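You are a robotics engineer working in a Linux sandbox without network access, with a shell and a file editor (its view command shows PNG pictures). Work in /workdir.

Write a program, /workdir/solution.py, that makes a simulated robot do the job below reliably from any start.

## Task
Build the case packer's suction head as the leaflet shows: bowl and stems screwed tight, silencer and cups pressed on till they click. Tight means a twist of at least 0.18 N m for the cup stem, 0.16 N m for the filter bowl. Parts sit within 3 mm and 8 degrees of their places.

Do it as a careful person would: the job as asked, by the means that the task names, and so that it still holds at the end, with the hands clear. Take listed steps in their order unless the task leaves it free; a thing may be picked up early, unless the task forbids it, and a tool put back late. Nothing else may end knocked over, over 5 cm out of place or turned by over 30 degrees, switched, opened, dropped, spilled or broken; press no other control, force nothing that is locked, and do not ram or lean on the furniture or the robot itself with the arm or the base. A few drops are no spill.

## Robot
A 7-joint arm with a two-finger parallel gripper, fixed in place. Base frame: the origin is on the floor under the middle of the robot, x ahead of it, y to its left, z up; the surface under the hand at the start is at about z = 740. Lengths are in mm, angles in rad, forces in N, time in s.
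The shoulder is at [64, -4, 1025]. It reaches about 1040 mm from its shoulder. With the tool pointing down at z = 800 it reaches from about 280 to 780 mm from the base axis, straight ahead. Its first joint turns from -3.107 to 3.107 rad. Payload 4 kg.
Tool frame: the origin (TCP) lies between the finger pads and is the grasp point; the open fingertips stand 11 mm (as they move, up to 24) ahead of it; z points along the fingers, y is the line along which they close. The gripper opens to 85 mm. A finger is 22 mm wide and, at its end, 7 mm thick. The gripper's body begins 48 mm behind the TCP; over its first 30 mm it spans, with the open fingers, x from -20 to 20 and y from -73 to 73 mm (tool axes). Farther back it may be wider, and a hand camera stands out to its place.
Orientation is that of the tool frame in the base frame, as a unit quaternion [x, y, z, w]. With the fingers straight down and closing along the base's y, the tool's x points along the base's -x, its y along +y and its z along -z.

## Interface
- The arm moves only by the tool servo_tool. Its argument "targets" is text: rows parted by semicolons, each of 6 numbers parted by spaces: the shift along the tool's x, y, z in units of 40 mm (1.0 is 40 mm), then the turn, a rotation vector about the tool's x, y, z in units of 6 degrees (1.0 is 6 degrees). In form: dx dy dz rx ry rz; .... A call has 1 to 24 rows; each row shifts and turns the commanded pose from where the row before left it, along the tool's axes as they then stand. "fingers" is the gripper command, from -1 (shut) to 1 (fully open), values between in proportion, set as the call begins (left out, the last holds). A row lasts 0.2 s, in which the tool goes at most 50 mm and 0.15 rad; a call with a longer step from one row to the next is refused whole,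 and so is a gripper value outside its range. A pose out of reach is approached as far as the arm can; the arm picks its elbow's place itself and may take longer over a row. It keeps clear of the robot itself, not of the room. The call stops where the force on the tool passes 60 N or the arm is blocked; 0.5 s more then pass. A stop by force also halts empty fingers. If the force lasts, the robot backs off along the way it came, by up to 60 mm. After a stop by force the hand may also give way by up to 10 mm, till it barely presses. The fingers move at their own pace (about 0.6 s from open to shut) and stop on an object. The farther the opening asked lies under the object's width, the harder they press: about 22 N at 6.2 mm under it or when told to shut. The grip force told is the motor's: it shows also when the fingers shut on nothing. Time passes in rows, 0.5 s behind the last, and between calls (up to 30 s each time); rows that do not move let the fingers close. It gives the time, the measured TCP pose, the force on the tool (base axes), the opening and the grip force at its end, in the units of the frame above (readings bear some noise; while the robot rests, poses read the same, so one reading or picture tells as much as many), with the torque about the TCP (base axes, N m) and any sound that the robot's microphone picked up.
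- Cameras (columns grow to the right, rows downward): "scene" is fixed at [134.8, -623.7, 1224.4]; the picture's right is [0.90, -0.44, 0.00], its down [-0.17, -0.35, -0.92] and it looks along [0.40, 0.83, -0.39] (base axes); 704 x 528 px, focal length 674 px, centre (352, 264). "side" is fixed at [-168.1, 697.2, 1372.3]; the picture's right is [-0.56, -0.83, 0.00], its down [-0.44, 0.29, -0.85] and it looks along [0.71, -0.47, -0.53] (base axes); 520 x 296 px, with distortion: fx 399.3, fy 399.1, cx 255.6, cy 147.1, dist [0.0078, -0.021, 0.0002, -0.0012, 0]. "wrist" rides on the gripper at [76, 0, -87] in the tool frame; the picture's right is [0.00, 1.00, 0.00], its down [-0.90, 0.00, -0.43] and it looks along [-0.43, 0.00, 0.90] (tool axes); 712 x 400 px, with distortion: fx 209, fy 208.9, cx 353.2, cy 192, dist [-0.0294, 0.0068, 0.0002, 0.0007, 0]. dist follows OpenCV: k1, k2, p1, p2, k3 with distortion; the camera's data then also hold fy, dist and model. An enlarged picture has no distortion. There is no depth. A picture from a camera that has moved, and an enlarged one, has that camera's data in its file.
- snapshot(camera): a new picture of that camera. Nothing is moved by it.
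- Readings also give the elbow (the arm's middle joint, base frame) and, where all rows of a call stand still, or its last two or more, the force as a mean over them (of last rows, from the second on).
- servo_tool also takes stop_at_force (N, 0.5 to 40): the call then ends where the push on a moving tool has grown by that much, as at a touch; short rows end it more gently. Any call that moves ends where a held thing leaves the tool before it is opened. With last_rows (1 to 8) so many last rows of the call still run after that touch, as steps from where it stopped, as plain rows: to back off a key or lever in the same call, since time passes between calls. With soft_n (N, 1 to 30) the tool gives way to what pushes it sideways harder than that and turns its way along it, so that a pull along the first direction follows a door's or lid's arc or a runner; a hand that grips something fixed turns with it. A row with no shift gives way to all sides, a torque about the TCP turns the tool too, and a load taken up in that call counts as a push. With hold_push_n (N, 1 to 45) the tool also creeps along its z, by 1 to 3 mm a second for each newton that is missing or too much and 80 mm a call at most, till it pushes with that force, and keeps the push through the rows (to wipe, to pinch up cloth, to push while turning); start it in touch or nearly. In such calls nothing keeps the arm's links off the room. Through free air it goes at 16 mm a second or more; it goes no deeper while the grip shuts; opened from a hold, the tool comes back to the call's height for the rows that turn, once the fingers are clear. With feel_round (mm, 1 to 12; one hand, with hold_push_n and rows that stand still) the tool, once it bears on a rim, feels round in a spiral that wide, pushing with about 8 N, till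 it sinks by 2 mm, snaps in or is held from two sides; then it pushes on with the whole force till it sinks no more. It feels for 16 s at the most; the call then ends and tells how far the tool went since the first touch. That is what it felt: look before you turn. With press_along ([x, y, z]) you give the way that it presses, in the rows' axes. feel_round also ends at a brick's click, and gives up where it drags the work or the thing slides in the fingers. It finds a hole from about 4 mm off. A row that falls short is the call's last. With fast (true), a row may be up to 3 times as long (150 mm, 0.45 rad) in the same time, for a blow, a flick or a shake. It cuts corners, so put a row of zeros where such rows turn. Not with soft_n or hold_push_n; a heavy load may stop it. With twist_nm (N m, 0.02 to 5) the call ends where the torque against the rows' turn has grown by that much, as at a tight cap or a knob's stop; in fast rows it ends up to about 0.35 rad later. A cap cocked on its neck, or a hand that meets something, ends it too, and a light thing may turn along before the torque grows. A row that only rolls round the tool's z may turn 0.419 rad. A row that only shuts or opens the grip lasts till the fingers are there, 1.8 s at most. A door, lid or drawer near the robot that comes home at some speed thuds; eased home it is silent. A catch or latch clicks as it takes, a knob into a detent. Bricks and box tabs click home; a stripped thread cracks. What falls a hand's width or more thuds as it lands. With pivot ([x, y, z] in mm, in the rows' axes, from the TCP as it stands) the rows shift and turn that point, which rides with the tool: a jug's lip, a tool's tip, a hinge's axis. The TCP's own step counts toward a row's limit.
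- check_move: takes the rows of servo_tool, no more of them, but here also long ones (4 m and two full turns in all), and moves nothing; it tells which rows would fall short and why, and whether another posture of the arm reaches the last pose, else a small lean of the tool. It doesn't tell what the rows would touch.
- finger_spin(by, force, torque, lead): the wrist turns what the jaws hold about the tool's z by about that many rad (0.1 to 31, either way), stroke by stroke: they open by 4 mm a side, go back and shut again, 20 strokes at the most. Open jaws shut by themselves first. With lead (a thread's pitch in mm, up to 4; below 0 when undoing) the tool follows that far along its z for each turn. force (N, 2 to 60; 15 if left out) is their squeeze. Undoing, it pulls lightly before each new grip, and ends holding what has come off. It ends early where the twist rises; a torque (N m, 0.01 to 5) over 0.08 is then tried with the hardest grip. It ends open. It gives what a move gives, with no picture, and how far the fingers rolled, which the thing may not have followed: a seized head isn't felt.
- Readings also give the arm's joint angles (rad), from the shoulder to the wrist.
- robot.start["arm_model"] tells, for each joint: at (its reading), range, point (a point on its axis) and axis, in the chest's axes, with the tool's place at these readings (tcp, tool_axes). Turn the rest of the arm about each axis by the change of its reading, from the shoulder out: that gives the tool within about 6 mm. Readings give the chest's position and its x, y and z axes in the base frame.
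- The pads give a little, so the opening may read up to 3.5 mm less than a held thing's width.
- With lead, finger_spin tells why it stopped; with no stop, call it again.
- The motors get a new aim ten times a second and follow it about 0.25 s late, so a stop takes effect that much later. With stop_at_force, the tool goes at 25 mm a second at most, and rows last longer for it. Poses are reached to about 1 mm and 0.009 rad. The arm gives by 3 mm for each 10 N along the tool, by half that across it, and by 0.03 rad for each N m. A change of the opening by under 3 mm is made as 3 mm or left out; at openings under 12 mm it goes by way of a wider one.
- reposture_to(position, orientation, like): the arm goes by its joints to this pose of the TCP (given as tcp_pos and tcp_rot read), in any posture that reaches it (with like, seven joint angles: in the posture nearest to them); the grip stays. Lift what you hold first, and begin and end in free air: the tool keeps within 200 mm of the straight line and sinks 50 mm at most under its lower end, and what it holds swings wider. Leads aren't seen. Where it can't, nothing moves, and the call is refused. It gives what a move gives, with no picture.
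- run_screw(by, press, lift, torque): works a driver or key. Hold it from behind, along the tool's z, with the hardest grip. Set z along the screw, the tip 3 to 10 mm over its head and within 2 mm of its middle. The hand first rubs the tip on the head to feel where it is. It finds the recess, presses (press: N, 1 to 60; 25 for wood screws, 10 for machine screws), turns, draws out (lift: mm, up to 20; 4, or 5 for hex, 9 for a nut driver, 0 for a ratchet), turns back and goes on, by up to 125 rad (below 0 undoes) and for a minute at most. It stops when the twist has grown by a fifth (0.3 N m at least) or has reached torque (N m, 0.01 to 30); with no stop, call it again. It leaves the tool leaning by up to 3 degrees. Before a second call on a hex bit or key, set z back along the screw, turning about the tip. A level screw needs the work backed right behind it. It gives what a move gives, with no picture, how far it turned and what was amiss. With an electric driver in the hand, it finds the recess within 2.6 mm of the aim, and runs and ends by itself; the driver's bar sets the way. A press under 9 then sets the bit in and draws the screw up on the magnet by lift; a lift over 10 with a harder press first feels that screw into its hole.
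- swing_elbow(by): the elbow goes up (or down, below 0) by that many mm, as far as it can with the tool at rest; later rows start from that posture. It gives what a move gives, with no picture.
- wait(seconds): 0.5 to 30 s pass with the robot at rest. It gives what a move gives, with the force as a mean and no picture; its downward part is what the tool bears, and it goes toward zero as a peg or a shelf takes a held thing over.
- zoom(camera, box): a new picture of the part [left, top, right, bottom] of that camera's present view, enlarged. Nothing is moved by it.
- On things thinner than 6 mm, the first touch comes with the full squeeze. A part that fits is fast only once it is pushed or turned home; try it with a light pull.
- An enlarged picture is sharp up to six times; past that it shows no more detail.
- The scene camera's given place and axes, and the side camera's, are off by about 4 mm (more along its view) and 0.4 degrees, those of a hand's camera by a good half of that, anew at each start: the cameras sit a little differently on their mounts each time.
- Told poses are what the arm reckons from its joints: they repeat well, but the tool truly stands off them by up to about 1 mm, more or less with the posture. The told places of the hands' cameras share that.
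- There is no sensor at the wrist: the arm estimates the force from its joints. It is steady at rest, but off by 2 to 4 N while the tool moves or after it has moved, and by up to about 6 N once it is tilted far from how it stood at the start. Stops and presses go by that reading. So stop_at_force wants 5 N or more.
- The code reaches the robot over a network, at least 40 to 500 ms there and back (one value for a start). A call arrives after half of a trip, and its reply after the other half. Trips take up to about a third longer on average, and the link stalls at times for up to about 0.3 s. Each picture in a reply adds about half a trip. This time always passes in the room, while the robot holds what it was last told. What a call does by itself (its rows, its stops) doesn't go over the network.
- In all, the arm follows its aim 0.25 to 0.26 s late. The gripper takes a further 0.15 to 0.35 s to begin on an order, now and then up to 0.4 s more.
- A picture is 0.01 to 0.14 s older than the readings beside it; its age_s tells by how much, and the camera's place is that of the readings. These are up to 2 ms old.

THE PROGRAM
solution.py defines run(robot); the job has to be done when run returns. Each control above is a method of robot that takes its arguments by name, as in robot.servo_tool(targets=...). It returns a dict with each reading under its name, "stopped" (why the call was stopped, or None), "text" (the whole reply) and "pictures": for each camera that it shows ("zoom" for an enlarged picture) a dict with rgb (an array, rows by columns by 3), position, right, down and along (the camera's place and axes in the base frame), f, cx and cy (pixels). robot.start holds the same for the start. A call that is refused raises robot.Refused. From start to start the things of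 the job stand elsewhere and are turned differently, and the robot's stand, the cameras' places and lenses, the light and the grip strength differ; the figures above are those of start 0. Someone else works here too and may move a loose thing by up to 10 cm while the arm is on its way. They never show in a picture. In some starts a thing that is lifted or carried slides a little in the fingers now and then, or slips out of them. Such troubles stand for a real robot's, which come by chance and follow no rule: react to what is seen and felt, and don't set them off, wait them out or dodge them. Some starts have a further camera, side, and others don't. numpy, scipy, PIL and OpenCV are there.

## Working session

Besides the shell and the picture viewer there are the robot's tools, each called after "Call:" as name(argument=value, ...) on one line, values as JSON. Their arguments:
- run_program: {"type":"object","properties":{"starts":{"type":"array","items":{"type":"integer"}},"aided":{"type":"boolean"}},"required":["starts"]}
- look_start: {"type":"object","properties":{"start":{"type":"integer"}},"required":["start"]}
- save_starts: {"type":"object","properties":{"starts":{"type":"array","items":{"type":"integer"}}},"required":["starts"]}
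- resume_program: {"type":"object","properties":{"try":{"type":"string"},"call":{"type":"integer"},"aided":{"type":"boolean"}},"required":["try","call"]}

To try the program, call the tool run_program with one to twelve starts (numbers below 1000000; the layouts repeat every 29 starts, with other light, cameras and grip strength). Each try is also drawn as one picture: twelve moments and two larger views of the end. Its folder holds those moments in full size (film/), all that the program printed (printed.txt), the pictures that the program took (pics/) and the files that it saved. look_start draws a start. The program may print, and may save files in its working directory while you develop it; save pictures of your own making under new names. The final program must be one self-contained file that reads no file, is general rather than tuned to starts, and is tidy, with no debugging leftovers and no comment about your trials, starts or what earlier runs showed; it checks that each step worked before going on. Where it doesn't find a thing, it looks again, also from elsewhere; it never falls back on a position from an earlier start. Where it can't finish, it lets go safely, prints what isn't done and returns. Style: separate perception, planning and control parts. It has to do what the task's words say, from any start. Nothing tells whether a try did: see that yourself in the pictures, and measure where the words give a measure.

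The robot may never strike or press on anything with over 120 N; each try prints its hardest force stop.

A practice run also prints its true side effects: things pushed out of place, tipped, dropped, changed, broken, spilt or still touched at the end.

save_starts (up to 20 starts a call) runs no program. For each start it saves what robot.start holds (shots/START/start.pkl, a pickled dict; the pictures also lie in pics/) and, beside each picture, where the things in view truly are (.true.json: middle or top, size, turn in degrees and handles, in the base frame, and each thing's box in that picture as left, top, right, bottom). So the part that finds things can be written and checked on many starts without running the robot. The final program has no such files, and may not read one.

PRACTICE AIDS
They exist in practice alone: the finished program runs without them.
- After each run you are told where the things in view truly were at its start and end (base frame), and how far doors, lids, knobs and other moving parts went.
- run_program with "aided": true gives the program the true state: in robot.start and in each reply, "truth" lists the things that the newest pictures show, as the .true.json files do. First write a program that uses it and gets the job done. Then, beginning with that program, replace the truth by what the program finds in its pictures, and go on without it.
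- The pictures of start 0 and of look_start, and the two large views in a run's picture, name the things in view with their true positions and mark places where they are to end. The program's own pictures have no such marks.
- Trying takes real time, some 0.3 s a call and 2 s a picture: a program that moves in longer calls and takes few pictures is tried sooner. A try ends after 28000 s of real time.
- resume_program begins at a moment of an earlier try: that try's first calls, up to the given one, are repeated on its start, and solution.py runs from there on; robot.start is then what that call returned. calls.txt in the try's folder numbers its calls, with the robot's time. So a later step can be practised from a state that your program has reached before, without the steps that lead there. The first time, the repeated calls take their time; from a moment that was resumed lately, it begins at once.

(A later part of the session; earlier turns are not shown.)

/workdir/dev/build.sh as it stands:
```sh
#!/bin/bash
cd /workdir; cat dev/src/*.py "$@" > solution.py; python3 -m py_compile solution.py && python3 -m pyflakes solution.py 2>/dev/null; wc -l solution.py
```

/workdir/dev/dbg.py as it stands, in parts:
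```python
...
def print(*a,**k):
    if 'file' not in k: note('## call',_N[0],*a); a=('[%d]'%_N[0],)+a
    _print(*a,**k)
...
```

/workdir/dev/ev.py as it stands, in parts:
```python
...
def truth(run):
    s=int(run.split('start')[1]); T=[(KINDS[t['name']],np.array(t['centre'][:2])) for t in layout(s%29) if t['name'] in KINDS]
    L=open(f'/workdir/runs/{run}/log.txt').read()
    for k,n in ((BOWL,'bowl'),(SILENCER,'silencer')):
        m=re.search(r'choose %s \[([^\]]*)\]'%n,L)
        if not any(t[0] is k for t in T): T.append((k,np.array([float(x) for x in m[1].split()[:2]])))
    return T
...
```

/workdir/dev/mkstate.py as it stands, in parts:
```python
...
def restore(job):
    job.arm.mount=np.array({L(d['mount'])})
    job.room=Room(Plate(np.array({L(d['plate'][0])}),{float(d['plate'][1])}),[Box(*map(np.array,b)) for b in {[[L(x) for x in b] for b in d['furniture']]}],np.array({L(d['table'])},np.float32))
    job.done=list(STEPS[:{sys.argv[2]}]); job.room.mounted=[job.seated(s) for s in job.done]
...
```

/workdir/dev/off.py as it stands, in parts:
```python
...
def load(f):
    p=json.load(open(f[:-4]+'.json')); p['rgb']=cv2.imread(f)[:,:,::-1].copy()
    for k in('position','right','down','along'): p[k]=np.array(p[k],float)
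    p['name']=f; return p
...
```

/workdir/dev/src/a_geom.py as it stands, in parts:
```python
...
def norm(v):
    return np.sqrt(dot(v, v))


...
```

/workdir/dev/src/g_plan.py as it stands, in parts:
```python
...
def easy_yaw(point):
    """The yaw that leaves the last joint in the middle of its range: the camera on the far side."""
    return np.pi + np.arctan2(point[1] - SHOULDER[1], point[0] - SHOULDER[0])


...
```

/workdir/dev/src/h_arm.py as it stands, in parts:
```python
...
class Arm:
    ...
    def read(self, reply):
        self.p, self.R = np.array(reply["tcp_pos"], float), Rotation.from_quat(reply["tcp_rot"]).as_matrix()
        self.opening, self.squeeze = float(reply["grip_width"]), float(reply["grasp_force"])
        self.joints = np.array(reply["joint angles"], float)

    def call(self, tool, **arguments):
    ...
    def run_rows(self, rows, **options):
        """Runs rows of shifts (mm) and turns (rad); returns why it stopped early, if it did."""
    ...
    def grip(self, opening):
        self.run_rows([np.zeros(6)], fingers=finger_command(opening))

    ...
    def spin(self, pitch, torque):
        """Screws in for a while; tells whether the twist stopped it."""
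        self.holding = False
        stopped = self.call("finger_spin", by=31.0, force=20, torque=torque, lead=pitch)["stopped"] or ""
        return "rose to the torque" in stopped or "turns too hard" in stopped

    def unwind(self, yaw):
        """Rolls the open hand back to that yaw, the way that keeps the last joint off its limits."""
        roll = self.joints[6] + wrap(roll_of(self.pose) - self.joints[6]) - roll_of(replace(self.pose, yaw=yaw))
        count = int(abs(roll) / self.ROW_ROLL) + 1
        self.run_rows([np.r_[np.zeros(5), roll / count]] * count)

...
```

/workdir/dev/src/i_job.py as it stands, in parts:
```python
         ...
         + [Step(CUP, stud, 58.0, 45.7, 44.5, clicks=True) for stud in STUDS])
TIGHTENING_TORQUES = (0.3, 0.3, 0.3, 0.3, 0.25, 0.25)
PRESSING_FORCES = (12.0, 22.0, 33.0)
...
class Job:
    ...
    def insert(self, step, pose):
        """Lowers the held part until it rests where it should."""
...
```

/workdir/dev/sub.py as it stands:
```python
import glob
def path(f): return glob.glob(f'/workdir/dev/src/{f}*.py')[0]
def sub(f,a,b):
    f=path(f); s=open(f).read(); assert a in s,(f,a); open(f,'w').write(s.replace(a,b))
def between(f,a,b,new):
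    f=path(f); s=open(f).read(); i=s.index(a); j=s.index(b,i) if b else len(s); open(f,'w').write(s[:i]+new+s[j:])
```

Call:
run_program(starts=[33,34,15,14,8,18,19,11,29,32,35,30])

```text
start 33: the program ran to its end; ended at 92 s after 67 calls; force stops 0; side effects: none; picture: runs/027_start33/film.png
truly, at the start (base frame, mm): spacer ring middle [439.0, 97.0, 744.0], turned 149.0 degrees; dust strainer middle [750.0, -331.0, 749.0], turned 155.0 degrees; dust strainer middle [690.0, -323.0, 749.0], turned -108.0 degrees; spacer ring middle [460.0, 379.0, 744.0], turned -75.0 degrees; dust strainer middle [520.0, -333.0, 749.0], turned -138.0 degrees; spacer ring middle [621.0, 262.0, 744.0], turned 162.0 degrees; dust strainer middle [419.0, -84.0, 749.0], turned 11.0 degrees; filter element middle [668.0, 365.0, 758.0], turned 78.0 degrees; cup stem middle [632.0, 529.0, 752.0], turned -82.0 degrees; suction cup middle [443.0, -29.0, 759.0], turned -174.0 degrees; cup stem middle [325.0, 163.0, 752.0], turned -89.0 degrees; suction cup middle [460.0, -470.0, 759.0], turned -62.0 degrees; cup stem middle [679.0, 152.0, 752.0], turned -127.0 degrees; suction cup middle [506.0, 2.0, 759.0], turned 107.0 degrees; cup stem middle [688.0, 303.0, 752.0], turned 160.0 degrees; suction cup middle [694.0, -253.0, 759.0], turned -176.0 degrees
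truly, at the end (base frame, mm): spacer ring middle [439.0, 97.0, 744.0], turned 149.0 degrees; dust strainer middle [750.0, -331.0, 749.0], turned 155.0 degrees; spacer ring middle [681.0, 67.0, 744.0], turned 129.0 degrees; dust strainer middle [690.0, -323.0, 749.0], turned -108.0 degrees; spacer ring middle [460.0, 379.0, 744.0], turned -75.0 degrees; dust strainer middle [520.0, -333.0, 749.0], turned -138.0 degrees; spacer ring middle [621.0, 262.0, 744.0], turned 162.0 degrees; dust strainer middle [419.0, -84.0, 749.0], turned 11.0 degrees; filter element middle [668.0, 365.0, 758.0], turned 78.0 degrees; cup stem middle [632.0, 529.0, 752.0], turned -82.0 degrees; suction cup middle [443.0, -29.0, 759.0], turned -174.0 degrees; cup stem middle [325.0, 163.0, 752.0], turned -89.0 degrees; suction cup middle [460.0, -470.0, 759.0], turned -62.0 degrees; cup stem middle [679.0, 152.0, 752.0], turned -127.0 degrees; suction cup middle [506.0, 2.0, 759.0], turned 107.0 degrees; cup stem middle [688.0, 303.0, 752.0], turned 160.0 degrees
[67] plate [595.05  -0.32] 89.87321870768537 mount [ 0.98 -2.13  1.1  -1.69  3.14 -1.39] parts 19 rss 279
real 169 s, cpu 23 s

start 34: the program ran to its end; ended at 97 s after 68 calls; force stops 0; side effects: none; picture: runs/027_start34/film.png
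truly, at the start (base frame, mm): spacer ring middle [569.0, 14.0, 744.0], turned -22.0 degrees; dust strainer middle [685.0, -555.0, 749.0], turned -109.0 degrees; spacer ring middle [653.0, 160.0, 744.0], turned -120.0 degrees; dust strainer middle [785.0, -585.0, 749.0], turned 173.0 degrees; spacer ring middle [681.0, -112.0, 744.0], turned 38.0 degrees; dust strainer middle [473.0, -554.0, 749.0], turned 64.0 degrees; spacer ring middle [495.0, 217.0, 744.0], turned 76.0 degrees; filter element middle [490.0, -89.0, 758.0], turned -43.0 degrees; cup stem middle [670.0, -47.0, 752.0], turned -131.0 degrees; suction cup middle [732.0, -446.0, 759.0], turned 94.0 degrees; cup stem middle [412.0, 100.0, 752.0], turned -55.0 degrees; suction cup middle [474.0, -198.0, 759.0], turned 111.0 degrees; cup stem middle [381.0, 173.0, 752.0], turned -143.0 degrees; suction cup middle [592.0, -662.0, 759.0], turned -67.0 degrees; cup stem middle [640.0, 45.0, 752.0], turned -154.0 degrees; suction cup middle [330.0, -292.0, 759.0], turned 79.0 degrees
truly, at the end (base frame, mm): spacer ring middle [569.0, 14.0, 744.0], turned -22.0 degrees; dust strainer middle [685.0, -555.0, 749.0], turned -109.0 degrees; spacer ring middle [653.0, 160.0, 744.0], turned -120.0 degrees; dust strainer middle [785.0, -585.0, 749.0], turned 173.0 degrees; spacer ring middle [681.0, -112.0, 744.0], turned 38.0 degrees; dust strainer middle [473.0, -554.0, 749.0], turned 64.0 degrees; spacer ring middle [495.0, 217.0, 744.0], turned 76.0 degrees; dust strainer middle [681.0, -267.0, 749.0], turned 65.0 degrees; filter element middle [490.0, -89.0, 758.0], turned -43.0 degrees; cup stem middle [670.0, -47.0, 752.0], turned -131.0 degrees; suction cup middle [732.0, -446.0, 759.0], turned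 94.0 degrees; cup stem middle [412.0, 100.0, 752.0], turned -55.0 degrees; suction cup middle [474.0, -198.0, 759.0], turned 111.0 degrees; cup stem middle [381.0, 173.0, 752.0], turned -143.0 degrees; suction cup middle [592.0, -662.0, 759.0], turned -67.0 degrees; cup stem middle [640.0, 45.0, 752.0], turned -154.0 degrees
[68] plate [ 595.32 -200.3 ] 89.8797521082683 mount [ 1.83 -0.83 -0.21 -2.74  1.88  0.78] parts 19 rss 279
real 168 s, cpu 22 s

start 15: the program ran to its end; ended at 108 s after 67 calls; force stops 0; side effects: none; picture: runs/027_start15/film.png
truly, at the start (base frame, mm): spacer ring middle [458.0, -183.0, 744.0], turned 112.0 degrees; dust strainer middle [523.0, -427.0, 749.0], turned 102.0 degrees; spacer ring middle [457.0, -59.0, 744.0], turned 106.0 degrees; dust strainer middle [650.0, -418.0, 749.0], turned -36.0 degrees; spacer ring middle [520.0, 219.0, 744.0], turned -77.0 degrees; dust strainer middle [617.0, -328.0, 749.0], turned -93.0 degrees; spacer ring middle [694.0, -133.0, 744.0], turned 31.0 degrees; dust strainer middle [653.0, -505.0, 749.0], turned 142.0 degrees; filter element middle [616.0, 35.0, 758.0], turned 23.0 degrees; cup stem middle [635.0, 105.0, 752.0], turned -90.0 degrees; suction cup middle [552.0, -348.0, 759.0], turned -120.0 degrees; cup stem middle [449.0, 114.0, 752.0], turned 87.0 degrees; suction cup middle [485.0, -361.0, 759.0], turned -65.0 degrees; cup stem middle [479.0, 278.0, 752.0], turned -74.0 degrees; suction cup middle [542.0, -603.0, 759.0], turned -117.0 degrees; cup stem middle [690.0, -5.0, 752.0], turned -146.0 degrees
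truly, at the end (base frame, mm): spacer ring middle [458.0, -183.0, 744.0], turned 112.0 degrees; dust strainer middle [523.0, -427.0, 749.0], turned 102.0 degrees; spacer ring middle [457.0, -59.0, 744.0], turned 106.0 degrees; dust strainer middle [650.0, -418.0, 749.0], turned -36.0 degrees; spacer ring middle [520.0, 219.0, 744.0], turned -77.0 degrees; dust strainer middle [617.0, -328.0, 749.0], turned -93.0 degrees; spacer ring middle [694.0, -133.0, 744.0], turned 31.0 degrees; dust strainer middle [653.0, -505.0, 749.0], turned 142.0 degrees; filter element middle [616.0, 35.0, 758.0], turned 23.0 degrees; cup stem middle [635.0, 105.0, 752.0], turned -90.0 degrees; suction cup middle [552.0, -348.0, 759.0], turned -120.0 degrees; cup stem middle [449.0, 114.0, 752.0], turned 87.0 degrees; suction cup middle [485.0, -361.0, 759.0], turned -65.0 degrees; cup stem middle [479.0, 278.0, 752.0], turned -74.0 degrees; suction cup middle [542.0, -603.0, 759.0], turned -117.0 degrees; cup stem middle [690.0, -5.0, 752.0], turned -146.0 degrees
[67] plate [ 595.22 -149.36] 90.04744622206246 mount [-1.69  1.95 -3.17  0.37 -1.8   3.15] parts 19 rss 279
real 171 s, cpu 22 s

start 14: the program ran to its end; ended at 105 s after 68 calls; force stops 0; side effects: none; picture: runs/027_start14/film.png
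truly, at the start (base frame, mm): spacer ring middle [545.0, 220.0, 744.0], turned 13.0 degrees; spacer ring middle [717.0, 231.0, 744.0], turned 65.0 degrees; dust strainer middle [660.0, -264.0, 749.0], turned -97.0 degrees; spacer ring middle [616.0, 353.0, 744.0], turned 45.0 degrees; dust strainer middle [662.0, 168.0, 749.0], turned 132.0 degrees; spacer ring middle [491.0, 108.0, 744.0], turned -65.0 degrees; dust strainer middle [617.0, -169.0, 749.0], turned 115.0 degrees; filter element middle [460.0, -42.0, 758.0], turned 165.0 degrees; cup stem middle [439.0, 344.0, 752.0], turned 38.0 degrees; suction cup middle [685.0, -192.0, 759.0], turned 149.0 degrees; cup stem middle [639.0, 249.0, 752.0], turned -146.0 degrees; suction cup middle [392.0, -103.0, 759.0], turned 39.0 degrees; cup stem middle [643.0, 411.0, 752.0], turned -177.0 degrees; suction cup middle [655.0, -496.0, 759.0], turned -9.0 degrees; cup stem middle [691.0, 100.0, 752.0], turned 158.0 degrees; suction cup middle [783.0, -266.0, 759.0], turned -22.0 degrees
truly, at the end (base frame, mm): spacer ring middle [545.0, 220.0, 744.0], turned 13.0 degrees; dust strainer middle [695.0, 46.0, 749.0], turned -60.0 degrees; spacer ring middle [717.0, 231.0, 744.0], turned 65.0 degrees; dust strainer middle [660.0, -264.0, 749.0], turned -97.0 degrees; spacer ring middle [616.0, 353.0, 744.0], turned 45.0 degrees; dust strainer middle [662.0, 168.0, 749.0], turned 132.0 degrees; spacer ring middle [491.0, 108.0, 744.0], turned -65.0 degrees; dust strainer middle [617.0, -169.0, 749.0], turned 115.0 degrees; filter element middle [460.0, -42.0, 758.0], turned 165.0 degrees; cup stem middle [439.0, 344.0, 752.0], turned 38.0 degrees; suction cup middle [685.0, -192.0, 759.0], turned 149.0 degrees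; cup stem middle [639.0, 249.0, 752.0], turned -146.0 degrees; suction cup middle [392.0, -103.0, 759.0], turned 39.0 degrees; cup stem middle [643.0, 411.0, 752.0], turned -177.0 degrees; suction cup middle [655.0, -496.0, 759.0], turned -9.0 degrees; cup stem middle [691.0, 100.0, 752.0], turned 158.0 degrees
[68] plate [594.51   0.01] 89.97028953509296 mount [-1.11 -0.09  2.19 -1.3   1.62 -2.63] parts 19 rss 280
real 170 s, cpu 21 s

start 8: the program ran to its end; ended at 106 s after 68 calls; force stops 0; side effects: none; picture: runs/027_start8/film.png
truly, at the start (base frame, mm): spacer ring middle [864.0, 235.0, 744.0], turned -64.0 degrees; dust strainer middle [737.0, -230.0, 749.0], turned 11.0 degrees; spacer ring middle [561.0, 387.0, 744.0], turned -67.0 degrees; dust strainer middle [451.0, -322.0, 749.0], turned 41.0 degrees; spacer ring middle [555.0, 308.0, 744.0], turned 171.0 degrees; dust strainer middle [510.0, -316.0, 749.0], turned 63.0 degrees; spacer ring middle [722.0, 96.0, 744.0], turned -9.0 degrees; filter element middle [740.0, 47.0, 758.0], turned -139.0 degrees; cup stem middle [586.0, 435.0, 752.0], turned 94.0 degrees; suction cup middle [636.0, -201.0, 759.0], turned 61.0 degrees; cup stem middle [767.0, 162.0, 752.0], turned -1.0 degrees; suction cup middle [351.0, -258.0, 759.0], turned 69.0 degrees; cup stem middle [671.0, 180.0, 752.0], turned -96.0 degrees; suction cup middle [756.0, -323.0, 759.0], turned 35.0 degrees; cup stem middle [704.0, 292.0, 752.0], turned 161.0 degrees; suction cup middle [480.0, -175.0, 759.0], turned -4.0 degrees
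truly, at the end (base frame, mm): spacer ring middle [864.0, 235.0, 744.0], turned -64.0 degrees; dust strainer middle [737.0, -230.0, 749.0], turned 11.0 degrees; spacer ring middle [561.0, 387.0, 744.0], turned -67.0 degrees; dust strainer middle [451.0, -322.0, 749.0], turned 41.0 degrees; spacer ring middle [555.0, 308.0, 744.0], turned 171.0 degrees; dust strainer middle [510.0, -316.0, 749.0], turned 63.0 degrees; spacer ring middle [722.0, 96.0, 744.0], turned -9.0 degrees; dust strainer middle [724.0, 3.0, 749.0], turned 52.0 degrees; filter element middle [740.0, 47.0, 758.0], turned -139.0 degrees; cup stem middle [586.0, 435.0, 752.0], turned 94.0 degrees; suction cup middle [636.0, -201.0, 759.0], turned 61.0 degrees; cup stem middle [767.0, 162.0, 752.0], turned -1.0 degrees; suction cup middle [351.0, -258.0, 759.0], turned 69.0 degrees; cup stem middle [671.0, 180.0, 752.0], turned -96.0 degrees; suction cup middle [756.0, -323.0, 759.0], turned 35.0 degrees; cup stem middle [704.0, 292.0, 752.0], turned 161.0 degrees
[68] plate [644.22   0.33] 90.05113051473435 mount [-0.28  2.04 -2.88 -0.75 -1.77  3.55] parts 18 rss 280
real 167 s, cpu 22 s

start 18: the program ran to its end; ended at 86 s after 67 calls; force stops 0; side effects: none; picture: runs/027_start18/film.png
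truly, at the start (base frame, mm): spacer ring middle [736.0, -101.0, 744.0], turned 123.0 degrees; dust strainer middle [545.0, -620.0, 749.0], turned -165.0 degrees; dust strainer middle [495.0, -202.0, 749.0], turned -4.0 degrees; spacer ring middle [776.0, 154.0, 744.0], turned -68.0 degrees; dust strainer middle [819.0, -476.0, 749.0], turned 28.0 degrees; spacer ring middle [693.0, 124.0, 744.0], turned 100.0 degrees; dust strainer middle [420.0, -542.0, 749.0], turned 158.0 degrees; filter element middle [588.0, 3.0, 758.0], turned 78.0 degrees; cup stem middle [673.0, 45.0, 752.0], turned -21.0 degrees; suction cup middle [438.0, -683.0, 759.0], turned 102.0 degrees; cup stem middle [575.0, 284.0, 752.0], turned 146.0 degrees; suction cup middle [670.0, -399.0, 759.0], turned 101.0 degrees; cup stem middle [417.0, 6.0, 752.0], turned 17.0 degrees; suction cup middle [354.0, -458.0, 759.0], turned -140.0 degrees; cup stem middle [606.0, 175.0, 752.0], turned -85.0 degrees; suction cup middle [500.0, -450.0, 759.0], turned 169.0 degrees
truly, at the end (base frame, mm): spacer ring middle [736.0, -101.0, 744.0], turned 123.0 degrees; dust strainer middle [545.0, -620.0, 749.0], turned -165.0 degrees; spacer ring middle [680.0, -163.0, 744.0], turned -99.0 degrees; dust strainer middle [495.0, -202.0, 749.0], turned -4.0 degrees; spacer ring middle [776.0, 154.0, 744.0], turned -68.0 degrees; dust strainer middle [819.0, -476.0, 749.0], turned 28.0 degrees; spacer ring middle [693.0, 124.0, 744.0], turned 100.0 degrees; dust strainer middle [420.0, -542.0, 749.0], turned 158.0 degrees; filter element middle [588.0, 3.0, 758.0], turned 78.0 degrees; cup stem middle [673.0, 45.0, 752.0], turned -21.0 degrees; suction cup middle [438.0, -683.0, 759.0], turned 102.0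 degrees; cup stem middle [575.0, 284.0, 752.0], turned 146.0 degrees; suction cup middle [670.0, -399.0, 759.0], turned 101.0 degrees; cup stem middle [417.0, 6.0, 752.0], turned 17.0 degrees; suction cup middle [354.0, -458.0, 759.0], turned -140.0 degrees; cup stem middle [606.0, 175.0, 752.0], turned -85.0 degrees
[67] plate [ 595.51 -200.57] 89.94624735662143 mount [1.69 3.01 1.69 1.06 1.54 1.63] parts 21 rss 280
real 169 s, cpu 25 s

start 19: the program ran to its end; ended at 95 s after 68 calls; force stops 0; side effects: none; picture: runs/027_start19/film.png
truly, at the start (base frame, mm): spacer ring middle [766.0, 25.0, 744.0], turned 111.0 degrees; dust strainer middle [423.0, -398.0, 749.0], turned -41.0 degrees; spacer ring middle [697.0, 235.0, 744.0], turned -66.0 degrees; dust strainer middle [552.0, -295.0, 749.0], turned -70.0 degrees; spacer ring middle [634.0, 229.0, 744.0], turned -156.0 degrees; dust strainer middle [549.0, 68.0, 749.0], turned -23.0 degrees; spacer ring middle [352.0, 294.0, 744.0], turned -86.0 degrees; dust strainer middle [544.0, -57.0, 749.0], turned 86.0 degrees; filter element middle [794.0, 121.0, 758.0], turned -45.0 degrees; cup stem middle [515.0, 438.0, 752.0], turned 80.0 degrees; suction cup middle [724.0, -325.0, 759.0], turned -155.0 degrees; cup stem middle [652.0, 149.0, 752.0], turned 153.0 degrees; suction cup middle [612.0, -320.0, 759.0], turned -111.0 degrees; cup stem middle [594.0, 293.0, 752.0], turned 82.0 degrees; suction cup middle [619.0, -398.0, 759.0], turned -21.0 degrees; cup stem middle [554.0, 135.0, 752.0], turned 170.0 degrees
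truly, at the end (base frame, mm): spacer ring middle [766.0, 25.0, 744.0], turned 111.0 degrees; dust strainer middle [423.0, -398.0, 749.0], turned -41.0 degrees; spacer ring middle [697.0, 235.0, 744.0], turned -66.0 degrees; dust strainer middle [552.0, -295.0, 749.0], turned -70.0 degrees; spacer ring middle [634.0, 229.0, 744.0], turned -156.0 degrees; dust strainer middle [549.0, 68.0, 749.0], turned -23.0 degrees; spacer ring middle [352.0, 294.0, 744.0], turned -86.0 degrees; dust strainer middle [544.0, -57.0, 749.0], turned 86.0 degrees; filter element middle [794.0, 121.0, 758.0], turned -45.0 degrees; cup stem middle [515.0, 438.0, 752.0], turned 80.0 degrees; suction cup middle [724.0, -325.0, 759.0], turned -155.0 degrees; cup stem middle [652.0, 149.0, 752.0], turned 153.0 degrees; suction cup middle [612.0, -320.0, 759.0], turned -111.0 degrees; cup stem middle [594.0, 293.0, 752.0], turned 82.0 degrees; suction cup middle [619.0, -398.0, 759.0], turned -21.0 degrees; cup stem middle [554.0, 135.0, 752.0], turned 170.0 degrees
[68] plate [645.55 -50.58] 89.94092027572007 mount [-1.4   1.   -0.61  2.55 -5.49  8.65] parts 19 rss 279
real 160 s, cpu 23 s

start 11: the program ran to its end; ended at 92 s after 68 calls; force stops 0; side effects: none; picture: runs/027_start11/film.png
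truly, at the start (base frame, mm): spacer ring middle [481.0, 2.0, 744.0], turned -74.0 degrees; dust strainer middle [416.0, 0.0, 749.0], turned 45.0 degrees; spacer ring middle [510.0, 76.0, 744.0], turned 108.0 degrees; dust strainer middle [492.0, -172.0, 749.0], turned 14.0 degrees; spacer ring middle [570.0, 311.0, 744.0], turned -82.0 degrees; dust strainer middle [418.0, -431.0, 749.0], turned -121.0 degrees; spacer ring middle [616.0, 197.0, 744.0], turned 108.0 degrees; dust strainer middle [705.0, -55.0, 749.0], turned -60.0 degrees; filter element middle [592.0, 436.0, 758.0], turned -52.0 degrees; cup stem middle [436.0, 351.0, 752.0], turned 87.0 degrees; suction cup middle [782.0, -283.0, 759.0], turned -179.0 degrees; cup stem middle [404.0, 87.0, 752.0], turned 17.0 degrees; suction cup middle [507.0, -329.0, 759.0], turned -33.0 degrees; cup stem middle [649.0, 260.0, 752.0], turned 51.0 degrees; suction cup middle [615.0, -221.0, 759.0], turned 90.0 degrees; cup stem middle [508.0, 296.0, 752.0], turned 10.0 degrees
truly, at the end (base frame, mm): spacer ring middle [481.0, 2.0, 744.0], turned -74.0 degrees; dust strainer middle [416.0, 0.0, 749.0], turned 45.0 degrees; spacer ring middle [510.0, 76.0, 744.0], turned 108.0 degrees; dust strainer middle [492.0, -172.0, 749.0], turned 14.0 degrees; spacer ring middle [570.0, 311.0, 744.0], turned -82.0 degrees; dust strainer middle [418.0, -431.0, 749.0], turned -121.0 degrees; spacer ring middle [616.0, 197.0, 744.0], turned 108.0 degrees; dust strainer middle [705.0, -55.0, 749.0], turned -60.0 degrees; filter element middle [592.0, 436.0, 758.0], turned -52.0 degrees; cup stem middle [436.0, 351.0, 752.0], turned 87.0 degrees; suction cup middle [782.0, -283.0, 759.0], turned -179.0 degrees; cup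 stem middle [404.0, 87.0, 752.0], turned 17.0 degrees; suction cup middle [507.0, -329.0, 759.0], turned -33.0 degrees; cup stem middle [649.0, 260.0, 752.0], turned 51.0 degrees; suction cup middle [615.0, -221.0, 759.0], turned 90.0 degrees; cup stem middle [508.0, 296.0, 752.0], turned 10.0 degrees
[68] plate [595.04   0.07] 89.99114830602073 mount [ 1.18  0.19 -1.2   2.55  1.24  3.28] parts 19 rss 279
real 159 s, cpu 20 s

start 29: the program ran to its end; ended at 103 s after 68 calls; force stops 0; side effects: none; picture: runs/027_start29/film.png
truly, at the start (base frame, mm): spacer ring middle [504.0, 530.0, 744.0], turned 94.0 degrees; dust strainer middle [684.0, -193.0, 749.0], turned 37.0 degrees; spacer ring middle [644.0, 424.0, 744.0], turned -30.0 degrees; dust strainer middle [495.0, 246.0, 749.0], turned 87.0 degrees; spacer ring middle [486.0, 349.0, 744.0], turned 152.0 degrees; dust strainer middle [611.0, -23.0, 749.0], turned 66.0 degrees; spacer ring middle [512.0, 106.0, 744.0], turned 154.0 degrees; dust strainer middle [687.0, 149.0, 749.0], turned -135.0 degrees; filter element middle [416.0, 195.0, 758.0], turned 39.0 degrees; cup stem middle [704.0, 335.0, 752.0], turned 56.0 degrees; suction cup middle [374.0, -112.0, 759.0], turned 160.0 degrees; cup stem middle [644.0, 561.0, 752.0], turned 69.0 degrees; suction cup middle [680.0, -5.0, 759.0], turned 104.0 degrees; cup stem middle [385.0, 266.0, 752.0], turned 144.0 degrees; suction cup middle [454.0, 76.0, 759.0], turned 177.0 degrees; cup stem middle [407.0, 518.0, 752.0], turned 166.0 degrees
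truly, at the end (base frame, mm): spacer ring middle [504.0, 530.0, 744.0], turned 94.0 degrees; dust strainer middle [684.0, -193.0, 749.0], turned 37.0 degrees; spacer ring middle [644.0, 424.0, 744.0], turned -30.0 degrees; dust strainer middle [495.0, 246.0, 749.0], turned 87.0 degrees; spacer ring middle [486.0, 349.0, 744.0], turned 152.0 degrees; dust strainer middle [611.0, -23.0, 749.0], turned 66.0 degrees; spacer ring middle [512.0, 106.0, 744.0], turned 154.0 degrees; dust strainer middle [687.0, 149.0, 749.0], turned -135.0 degrees; filter element middle [416.0, 195.0, 758.0], turned 39.0 degrees; cup stem middle [704.0, 335.0, 752.0], turned 56.0 degrees; suction cup middle [374.0, -112.0, 759.0], turned 160.0 degrees; cup stem middle [644.0, 561.0, 752.0], turned 69.0 degrees; suction cup middle [680.0, -5.0, 759.0], turned 104.0 degrees; cup stem middle [385.0, 266.0, 752.0], turned 144.0 degrees; suction cup middle [454.0, 76.0, 759.0], turned 177.0 degrees; cup stem middle [407.0, 518.0, 752.0], turned 166.0 degrees
[68] plate [594.84 199.37] 89.91023458282864 mount [-0.48  1.53 -0.98  1.68 -0.01  0.63] parts 20 rss 279
real 186 s, cpu 26 s

start 32: the program ran to its end; ended at 112 s after 67 calls; force stops 0; side effects: none; picture: runs/027_start32/film.png
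truly, at the start (base frame, mm): spacer ring middle [560.0, 184.0, 744.0], turned 118.0 degrees; dust strainer middle [696.0, -231.0, 749.0], turned 4.0 degrees; spacer ring middle [407.0, -47.0, 744.0], turned -175.0 degrees; dust strainer middle [507.0, -512.0, 749.0], turned -95.0 degrees; spacer ring middle [726.0, 228.0, 744.0], turned -32.0 degrees; dust strainer middle [687.0, -63.0, 749.0], turned -37.0 degrees; spacer ring middle [620.0, 9.0, 744.0], turned 120.0 degrees; dust strainer middle [738.0, -261.0, 749.0], turned -4.0 degrees; filter element middle [791.0, 80.0, 758.0], turned 81.0 degrees; cup stem middle [732.0, -78.0, 752.0], turned 2.0 degrees; suction cup middle [499.0, -270.0, 759.0], turned -22.0 degrees; cup stem middle [576.0, 85.0, 752.0], turned 150.0 degrees; suction cup middle [570.0, -412.0, 759.0], turned -32.0 degrees; cup stem middle [476.0, 148.0, 752.0], turned -54.0 degrees; suction cup middle [429.0, -354.0, 759.0], turned 156.0 degrees; cup stem middle [389.0, 91.0, 752.0], turned -83.0 degrees
truly, at the end (base frame, mm): spacer ring middle [560.0, 184.0, 744.0], turned 118.0 degrees; dust strainer middle [696.0, -231.0, 749.0], turned 4.0 degrees; spacer ring middle [407.0, -47.0, 744.0], turned -175.0 degrees; dust strainer middle [507.0, -512.0, 749.0], turned -95.0 degrees; spacer ring middle [726.0, 228.0, 744.0], turned -32.0 degrees; dust strainer middle [687.0, -63.0, 749.0], turned -37.0 degrees; spacer ring middle [620.0, 9.0, 744.0], turned 120.0 degrees; dust strainer middle [738.0, -261.0, 749.0], turned -4.0 degrees; filter element middle [791.0, 80.0, 758.0], turned 81.0 degrees; cup stem middle [732.0, -78.0, 752.0], turned 2.0 degrees; suction cup middle [499.0, -270.0, 759.0], turned -22.0 degrees; cup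 stem middle [576.0, 85.0, 752.0], turned 150.0 degrees; suction cup middle [570.0, -412.0, 759.0], turned -32.0 degrees; cup stem middle [476.0, 148.0, 752.0], turned -54.0 degrees; suction cup middle [429.0, -354.0, 759.0], turned 156.0 degrees; cup stem middle [389.0, 91.0, 752.0], turned -83.0 degrees
[67] plate [ 594.31 -199.57] 89.92233612270736 mount [ 1.35 -2.13  1.09  0.47  3.28  5.16] parts 19 rss 280
real 180 s, cpu 23 s

start 35: the program ran to its end; ended at 95 s after 68 calls; force stops 0; side effects: none; picture: runs/027_start35/film.png
truly, at the start (base frame, mm): spacer ring middle [598.0, 386.0, 744.0], turned -112.0 degrees; dust strainer middle [470.0, -313.0, 749.0], turned -119.0 degrees; spacer ring middle [664.0, 411.0, 744.0], turned 170.0 degrees; dust strainer middle [714.0, -80.0, 749.0], turned -151.0 degrees; spacer ring middle [743.0, 342.0, 744.0], turned -21.0 degrees; dust strainer middle [546.0, -351.0, 749.0], turned -161.0 degrees; spacer ring middle [441.0, 301.0, 744.0], turned -156.0 degrees; dust strainer middle [558.0, -175.0, 749.0], turned 121.0 degrees; filter element middle [727.0, -35.0, 758.0], turned -63.0 degrees; cup stem middle [806.0, 243.0, 752.0], turned 76.0 degrees; suction cup middle [639.0, -321.0, 759.0], turned -44.0 degrees; cup stem middle [632.0, 197.0, 752.0], turned 88.0 degrees; suction cup middle [498.0, -492.0, 759.0], turned -156.0 degrees; cup stem middle [467.0, 434.0, 752.0], turned -173.0 degrees; suction cup middle [715.0, -222.0, 759.0], turned -11.0 degrees; cup stem middle [703.0, 259.0, 752.0], turned 121.0 degrees
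truly, at the end (base frame, mm): spacer ring middle [598.0, 386.0, 744.0], turned -112.0 degrees; dust strainer middle [470.0, -313.0, 749.0], turned -119.0 degrees; spacer ring middle [664.0, 411.0, 744.0], turned 170.0 degrees; dust strainer middle [714.0, -80.0, 749.0], turned -151.0 degrees; spacer ring middle [743.0, 342.0, 744.0], turned -21.0 degrees; dust strainer middle [546.0, -351.0, 749.0], turned -161.0 degrees; spacer ring middle [441.0, 301.0, 744.0], turned -156.0 degrees; dust strainer middle [558.0, -175.0, 749.0], turned 121.0 degrees; filter element middle [727.0, -35.0, 758.0], turned -63.0 degrees; cup stem middle [806.0, 243.0, 752.0], turned 76.0 degrees; suction cup middle [639.0, -321.0, 759.0], turned -44.0 degrees; cup stem middle [632.0, 197.0, 752.0], turned 88.0 degrees; suction cup middle [498.0, -492.0, 759.0], turned -156.0 degrees; cup stem middle [467.0, 434.0, 752.0], turned -173.0 degrees; suction cup middle [715.0, -222.0, 759.0], turned -11.0 degrees; cup stem middle [703.0, 259.0, 752.0], turned 121.0 degrees
[68] plate [594.97  -0.4 ] 90.00779880735885 mount [-0.74  2.35 -3.33 -2.54  3.72 -2.22] parts 19 rss 278
real 167 s, cpu 22 s

start 30: the program ran to its end; ended at 97 s after 67 calls; force stops 0; side effects: none; picture: runs/027_start30/film.png
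truly, at the start (base frame, mm): spacer ring middle [554.0, 407.0, 744.0], turned -28.0 degrees; dust strainer middle [539.0, 54.0, 749.0], turned -160.0 degrees; spacer ring middle [748.0, 53.0, 744.0], turned -61.0 degrees; spacer ring middle [724.0, 122.0, 744.0], turned -111.0 degrees; dust strainer middle [565.0, -310.0, 749.0], turned 127.0 degrees; spacer ring middle [442.0, 187.0, 744.0], turned -75.0 degrees; dust strainer middle [635.0, -350.0, 749.0], turned -76.0 degrees; filter element middle [777.0, -94.0, 758.0], turned 179.0 degrees; cup stem middle [510.0, -14.0, 752.0], turned -83.0 degrees; suction cup middle [679.0, -337.0, 759.0], turned -92.0 degrees; cup stem middle [576.0, 160.0, 752.0], turned -12.0 degrees; suction cup middle [678.0, -269.0, 759.0], turned -11.0 degrees; cup stem middle [460.0, 60.0, 752.0], turned -105.0 degrees; suction cup middle [732.0, -443.0, 759.0], turned 121.0 degrees; cup stem middle [440.0, 124.0, 752.0], turned 168.0 degrees; suction cup middle [533.0, -216.0, 759.0], turned -62.0 degrees
truly, at the end (base frame, mm): spacer ring middle [554.0, 407.0, 744.0], turned -28.0 degrees; dust strainer middle [539.0, 54.0, 749.0], turned -160.0 degrees; spacer ring middle [748.0, 53.0, 744.0], turned -61.0 degrees; dust strainer middle [742.0, 3.0, 749.0], turned -6.0 degrees; spacer ring middle [724.0, 122.0, 744.0], turned -111.0 degrees; dust strainer middle [565.0, -310.0, 749.0], turned 127.0 degrees; spacer ring middle [442.0, 187.0, 744.0], turned -75.0 degrees; dust strainer middle [635.0, -350.0, 749.0], turned -76.0 degrees; filter element middle [777.0, -94.0, 758.0], turned 179.0 degrees; cup stem middle [510.0, -14.0, 752.0], turned -83.0 degrees; suction cup middle [679.0, -337.0, 759.0], turned -92.0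 degrees; cup stem middle [576.0, 160.0, 752.0], turned -12.0 degrees; suction cup middle [678.0, -269.0, 759.0], turned -11.0 degrees; cup stem middle [460.0, 60.0, 752.0], turned -105.0 degrees; suction cup middle [732.0, -443.0, 759.0], turned 121.0 degrees; cup stem middle [440.0, 124.0, 752.0], turned 168.0 degrees
[67] plate [644.57 -50.6 ] 89.8580856461052 mount [-0.68 -2.42  0.74  0.19  1.78  1.32] parts 19 rss 281
real 174 s, cpu 28 s
```

```bash
cd /workdir
for r in runs/018* runs/024_start* runs/025_start{7,30,31,34}; do echo -n "$r: "; grep -h "grip<grasp" $r/log.txt 2>/dev/null| grep -o "g: [0-9.]*" | awk '{print $2}' | sort -n | awk '{a[NR]=$1}END{printf "%s ",a[int(NR/2)+1]}'; grep -h "^[0-9]* finge" $r/log.txt 2>/dev/null | sed -E 's/.*fingers rolled: ([0-9]+)[^|]*\| strokes: ([0-9]+)(.*)/\1\3/; s/ \| stopped: the twist at the wrist rose to the torque asked for/T;/; s/ \| stopped:.*too hard.*/H;/' | tr '\n' ' '; echo; done | cut -c1-200; ls dev/x*.py; cat dev/mkstate.py; cat dev/state.py | cut -c1-200 | head -20
```

```text
runs/018_start3:  
runs/024_start10: 33.8 15 2T; 15 9T; 15 9T; 16 8T; 15 9T; 
runs/024_start11: 21.9 16 2T; 15 10 4T; 15 11 6T; 16 12 1T; 15 11 5 11 1T; 
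runs/024_start12: 31.7 16 2T; 15 9T; 15 9T; 16 12T; 15 10T; 
runs/024_start13: 43.9 15 2T; 15 9T; 15 9T; 15 9T; 15 9T; 
runs/024_start14: 36.8 16 2T; 15 10 0T; 15 9T; 16 9T; 15 8T; 
runs/024_start15: 31.7 15 2T; 16 9T; 16 8T; 15 10T; 15 9T; 
runs/024_start16: 43.8 16 2T; 16 9T; 16 10T; 15 9T; 15 9T; 
runs/024_start17: 38.8 15 2T; 15 10T; 15 9T; 16 9T; 15 9T; 
runs/024_start6: 31.7 16 2T; 15 9T; 15 9T; 16 9T; 15 9T; 
runs/024_start7: 20.8 15 3T; 16 12 4T; 16 12 5 13 0T; 15 11 13 7T; 15 12 0T; 
runs/024_start8: 30.9 15 6T; 
runs/024_start9: 41.8 16 2T; 16 8T; 16 9T; 15 9T; 15 9T; 
runs/025_start7: 20.8 15 3T; 0T; 16 12 7 14 5 2T; 9 4T; 15 12 9 5 0T; 12 9 12 5 1T; 15 11 13 8 3T; 15 9T; 
runs/025_start30: 27.8 15 2T; 16 9T; 15 9T; 15 9T; 15 9T; 
runs/025_start31: 43.9 15 2T; 16 9T; 15 9T; 15 9T; 15 10T; 
runs/025_start34: 40.8 15 2T; 16 9T; 16 9T; 15 9T; 15 9T; 
dev/x1.py
dev/x2.py
dev/x3.py
dev/x4.py
dev/x5.py
# mkstate.py run ndone -> dev/state.py (embedded room for resumed experiments)
import sys,pickle,glob,numpy as np
d=pickle.load(open(sorted(glob.glob(f'/workdir/runs/{sys.argv[1]}*'))[0]+'/room.pkl','rb'))
L=lambda a:np.asarray(a).tolist()
open('/workdir/dev/state.py','w').write(f'''
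def restore(job):
    job.arm.mount=np.array({L(d['mount'])})
    job.room=Room(Plate(np.array({L(d['plate'][0])}),{float(d['plate'][1])}),[Box(*map(np.array,b)) for b in {[[L(x) for x in b] for b in d['furniture']]}],np.array({L(d['table'])},np.float32))
    job.done=list(STEPS[:{sys.argv[2]}]); job.room.mounted=[job.seated(s) for s in job.done]
''')

def restore(job):
    job.arm.mount=np.array([0.7400030282895438, 0.4895469588849188, 2.088573394430986, -3.574967894985818, 9.426436742748384, -7.503321730893045])
    job.room=Room(Plate(np.array([595.0751002292218, -200.53481310063447]),1.5873594973717802),[Box(*map(np.array,b)) for b in [[[864.5761738259824, -140.09936572237882, 860.0319622603799], [[0.883619
    job.done=list(STEPS[:15]); job.room.mounted=[job.seated(s) for s in job.done]
```

```bash
cd /workdir; python dev/mkstate.py 025_start7 7; python -c "
import json;d=json.load(open('shots/7/pics/000_wrist.true.json'));print(str(d)[:600])"; sed -n 255,263p runs/025_start7/calls.txt; cat > dev/x6.py <<'E'
def experiment(job):
    restore(job); arm=job.arm
    site=arm.p[:2].copy()
    def angle():
        r=arm.call('snapshot',camera='wrist')
        c=[t for t in r['truth'] if 'stem' in str(t.get('name',t)) and norm(np.array(t['middle'][:2])-site)<10]
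        return [v for k,v in c[0].items() if 'turn' in k or 'yaw' in k][0] if c else np.nan
    tz=lambda: arm.reply['wrist_torque'][2]
    def roll(a,n=1): return arm.run_rows([np.r_[0,0,0,0,0,a/n]]*n)
    print('tight at',angle(),'q7',arm.joints[6])
    arm.unwind(easy_yaw(arm.p))
    for rep in range(2):
        arm.grip(0); out=[]
        for i in range(12):
            roll(-.035); out.append('%s:%.2f'%(angle(),tz()))
        print('undo',' '.join(out))
        arm.grip(36); roll(.3,2); arm.grip(0); out=[]
        roll(-.2,3)
        for i in range(36):
            roll(.0175); out.append('%s:%.2f'%(angle(),tz()))
        print('do',' '.join(out))
        arm.grip(36); print('released',angle()); arm.unwind(easy_yaw(arm.p))
        for k in range(2):
            t=arm.spin(1.5,0.3); print('spin',t,angle(),arm.reply.get('fingers rolled'))
        arm.unwind(easy_yaw(arm.p))
E
dev/build.sh dev/dbg.py dev/state.py dev/x6.py
```

```text
{'time_s': 0.0, 'things': [{'name': 'spacer ring', 'centre': [599.0, 131.0, 744.0], 'size': [24.0, 23.0, 8.0], 'yaw': 16.0, 'tilt': 0, 'foot_top_z': [740.0, 748.0], 'box': [348, 195, 358, 205]}, {'name': 'dust strainer', 'centre': [535.0, -435.0, 749.0], 'size': [12.0, 12.0, 19.0], 'yaw': 175.0, 'tilt': 0, 'foot_top_z': [740.0, 759.0], 'box': [101, 172, 115, 179]}, {'name': 'spacer ring', 'centre': [622.0, 270.0, 744.0], 'size': [24.0, 23.0, 8.0], 'yaw': -8.0, 'tilt': 0, 'foot_top_z': [740.0, 748.0], 'box': [405, 202, 416, 213]}, {'name': 'dust strainer', 'centre': [488.0, -496.0, 749.0], 'siz
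255 736.2 s servo_tool
256 800.0 s finger_spin
257 862.5 s finger_spin
258 929.7 s finger_spin
259 1004.6 s finger_spin
260 1075.3 s finger_spin
261 1101.9 s finger_spin
262 1103.8 s servo_tool
263 1105.3 s servo_tool
2332 solution.py
```

```bash
cd /workdir; python - <<'E'
s=open('dev/x6.py').read()
s=s.replace("t['middle']","t['centre']").replace("[v for k,v in c[0].items() if 'turn' in k or 'yaw' in k][0] if c","int(c[0]['yaw']) if c").replace("for t in r['truth']","for t in (r['truth']['things'] if isinstance(r['truth'],dict) else r['truth'])")
s=s.replace("    arm.unwind(easy_yaw(arm.p))\n    for rep","    for k in range(2):\n        t=arm.spin(1.5,0.3); print('spin',t,angle(),arm.reply.get('fingers rolled'))\n    arm.unwind(easy_yaw(arm.p))\n    for rep")
open('dev/x6.py','w').write(s)
E
dev/build.sh dev/dbg.py dev/state.py dev/x6.py
```

```text
2334 solution.py
```

Call:
resume_program(try="runs/025_start7", call=257, aided=true)

```text
start 7: the program ran to its end; ended at 1284 s after 226 calls; force stops 0; side effects: none; picture: runs/028_start7/film.png
truly, at the start (base frame, mm): spacer ring middle [599.0, 131.0, 744.0], turned 16.0 degrees; dust strainer middle [535.0, -435.0, 749.0], turned 175.0 degrees; spacer ring middle [622.0, 270.0, 744.0], turned -8.0 degrees; dust strainer middle [488.0, -496.0, 749.0], turned -52.0 degrees; spacer ring middle [770.0, -210.0, 744.0], turned 136.0 degrees; dust strainer middle [486.0, -241.0, 749.0], turned 119.0 degrees; spacer ring middle [775.0, 4.0, 744.0], turned -90.0 degrees; filter element middle [467.0, 236.0, 758.0], turned -131.0 degrees; cup stem middle [828.0, 199.0, 752.0], turned -93.0 degrees; suction cup middle [587.0, -353.0, 759.0], turned 91.0 degrees; cup stem middle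 [535.0, 319.0, 752.0], turned -104.0 degrees; suction cup middle [436.0, -487.0, 759.0], turned -146.0 degrees; cup stem middle [702.0, 225.0, 752.0], turned -143.0 degrees; suction cup middle [530.0, -285.0, 759.0], turned -3.0 degrees; cup stem middle [860.0, 102.0, 752.0], turned 36.0 degrees; suction cup middle [450.0, -374.0, 759.0], turned -106.0 degrees
truly, at the end (base frame, mm): spacer ring middle [603.0, -62.0, 792.0], turned -53.0 degrees; dust strainer middle [535.0, -435.0, 749.0], turned 175.0 degrees; spacer ring middle [688.0, -62.0, 792.0], turned 19.0 degrees; dust strainer middle [488.0, -496.0, 749.0], turned -52.0 degrees; spacer ring middle [689.0, -237.0, 792.0], turned 98.0 degrees; dust strainer middle [486.0, -241.0, 749.0], turned 119.0 degrees; spacer ring middle [602.0, -238.0, 792.0], turned -39.0 degrees; filter element middle [645.0, -122.0, 806.0], turned -173.0 degrees; cup stem middle [828.0, 199.0, 752.0], turned -93.0 degrees; suction cup middle [587.0, -353.0, 759.0], turned 91.0 degrees; cup stem middle [535.0, 319.0, 752.0], turned -104.0 degrees; suction cup middle [436.0, -487.0, 759.0], turned -146.0 degrees; cup stem middle [602.0, -62.0, 821.0], turned 69.0 degrees; suction cup middle [530.0, -285.0, 759.0], turned -3.0 degrees; cup stem middle [860.0, 102.0, 752.0], turned 36.0 degrees; suction cup middle [450.0, -374.0, 759.0], turned -106.0 degrees
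[1] tight at 75 q7 -2.798
[3] spin False 73 4.695
[5] spin False 71 6.144
[31] undo 71:0.00 71:0.02 71:-0.03 71:-0.11 72:-0.16 72:-0.08 72:-0.09 73:-0.05 73:0.08 73:-0.02 73:-0.09 73:-0.06
[107] do 74:0.16 74:0.12 74:0.02 74:0.07 74:0.11 74:0.03 74:0.06 74:0.07 74:0.13 74:0.19 74:0.25 74:0.27 73:0.35 73:0.34 73:0.31 73:0.31 73:0.22 72:0.25 72:0.13 72:0.25 72:0.19 72:0.21 72:0.23 72:0.27 72:0.18 72:0.14 72:0.12 72:0.17 72:0.18 71:0.15 71:0.12 71:0.13 71:0.07 71:0.03 71:0.07 71:0.05
[109] released 71
[112] spin True 71 1.71
[114] spin True 70 4.957
[140] undo 70:-0.02 70:-0.05 71:-0.21 71:-0.24 71:-0.25 71:-0.15 72:-0.15 72:-0.16 72:-0.14 72:-0.09 72:-0.05 72:-0.05
[216] do 73:0.17 73:0.16 73:0.13 73:0.08 73:0.11 73:0.05 73:0.08 73:0.11 73:0.12 73:0.16 73:0.22 73:0.25 73:0.25 72:0.36 72:0.35 72:0.40 72:0.37 72:0.38 71:0.32 71:0.34 71:0.33 71:0.31 71:0.32 71:0.30 71:0.32 71:0.32 71:0.30 71:0.24 71:0.28 71:0.19 71:0.22 71:0.22 71:0.21 71:0.20 71:0.15 71:0.14
[218] released 71
[221] spin True 70 1.885
[223] spin False 69 11.659
real 1002 s, cpu 6 s
```

```bash
cd /workdir; python - <<'E'
import sys; sys.path.insert(0,'/workdir/dev')
from sub import *
sub('i','(0.3, 0.3, 0.3, 0.3, 0.25, 0.25)','(0.3, 0.3, 0.3, 0.25, 0.25, 0.22)')
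E
dev/build.sh dev/dbg.py
```

```text
2302 solution.py
```

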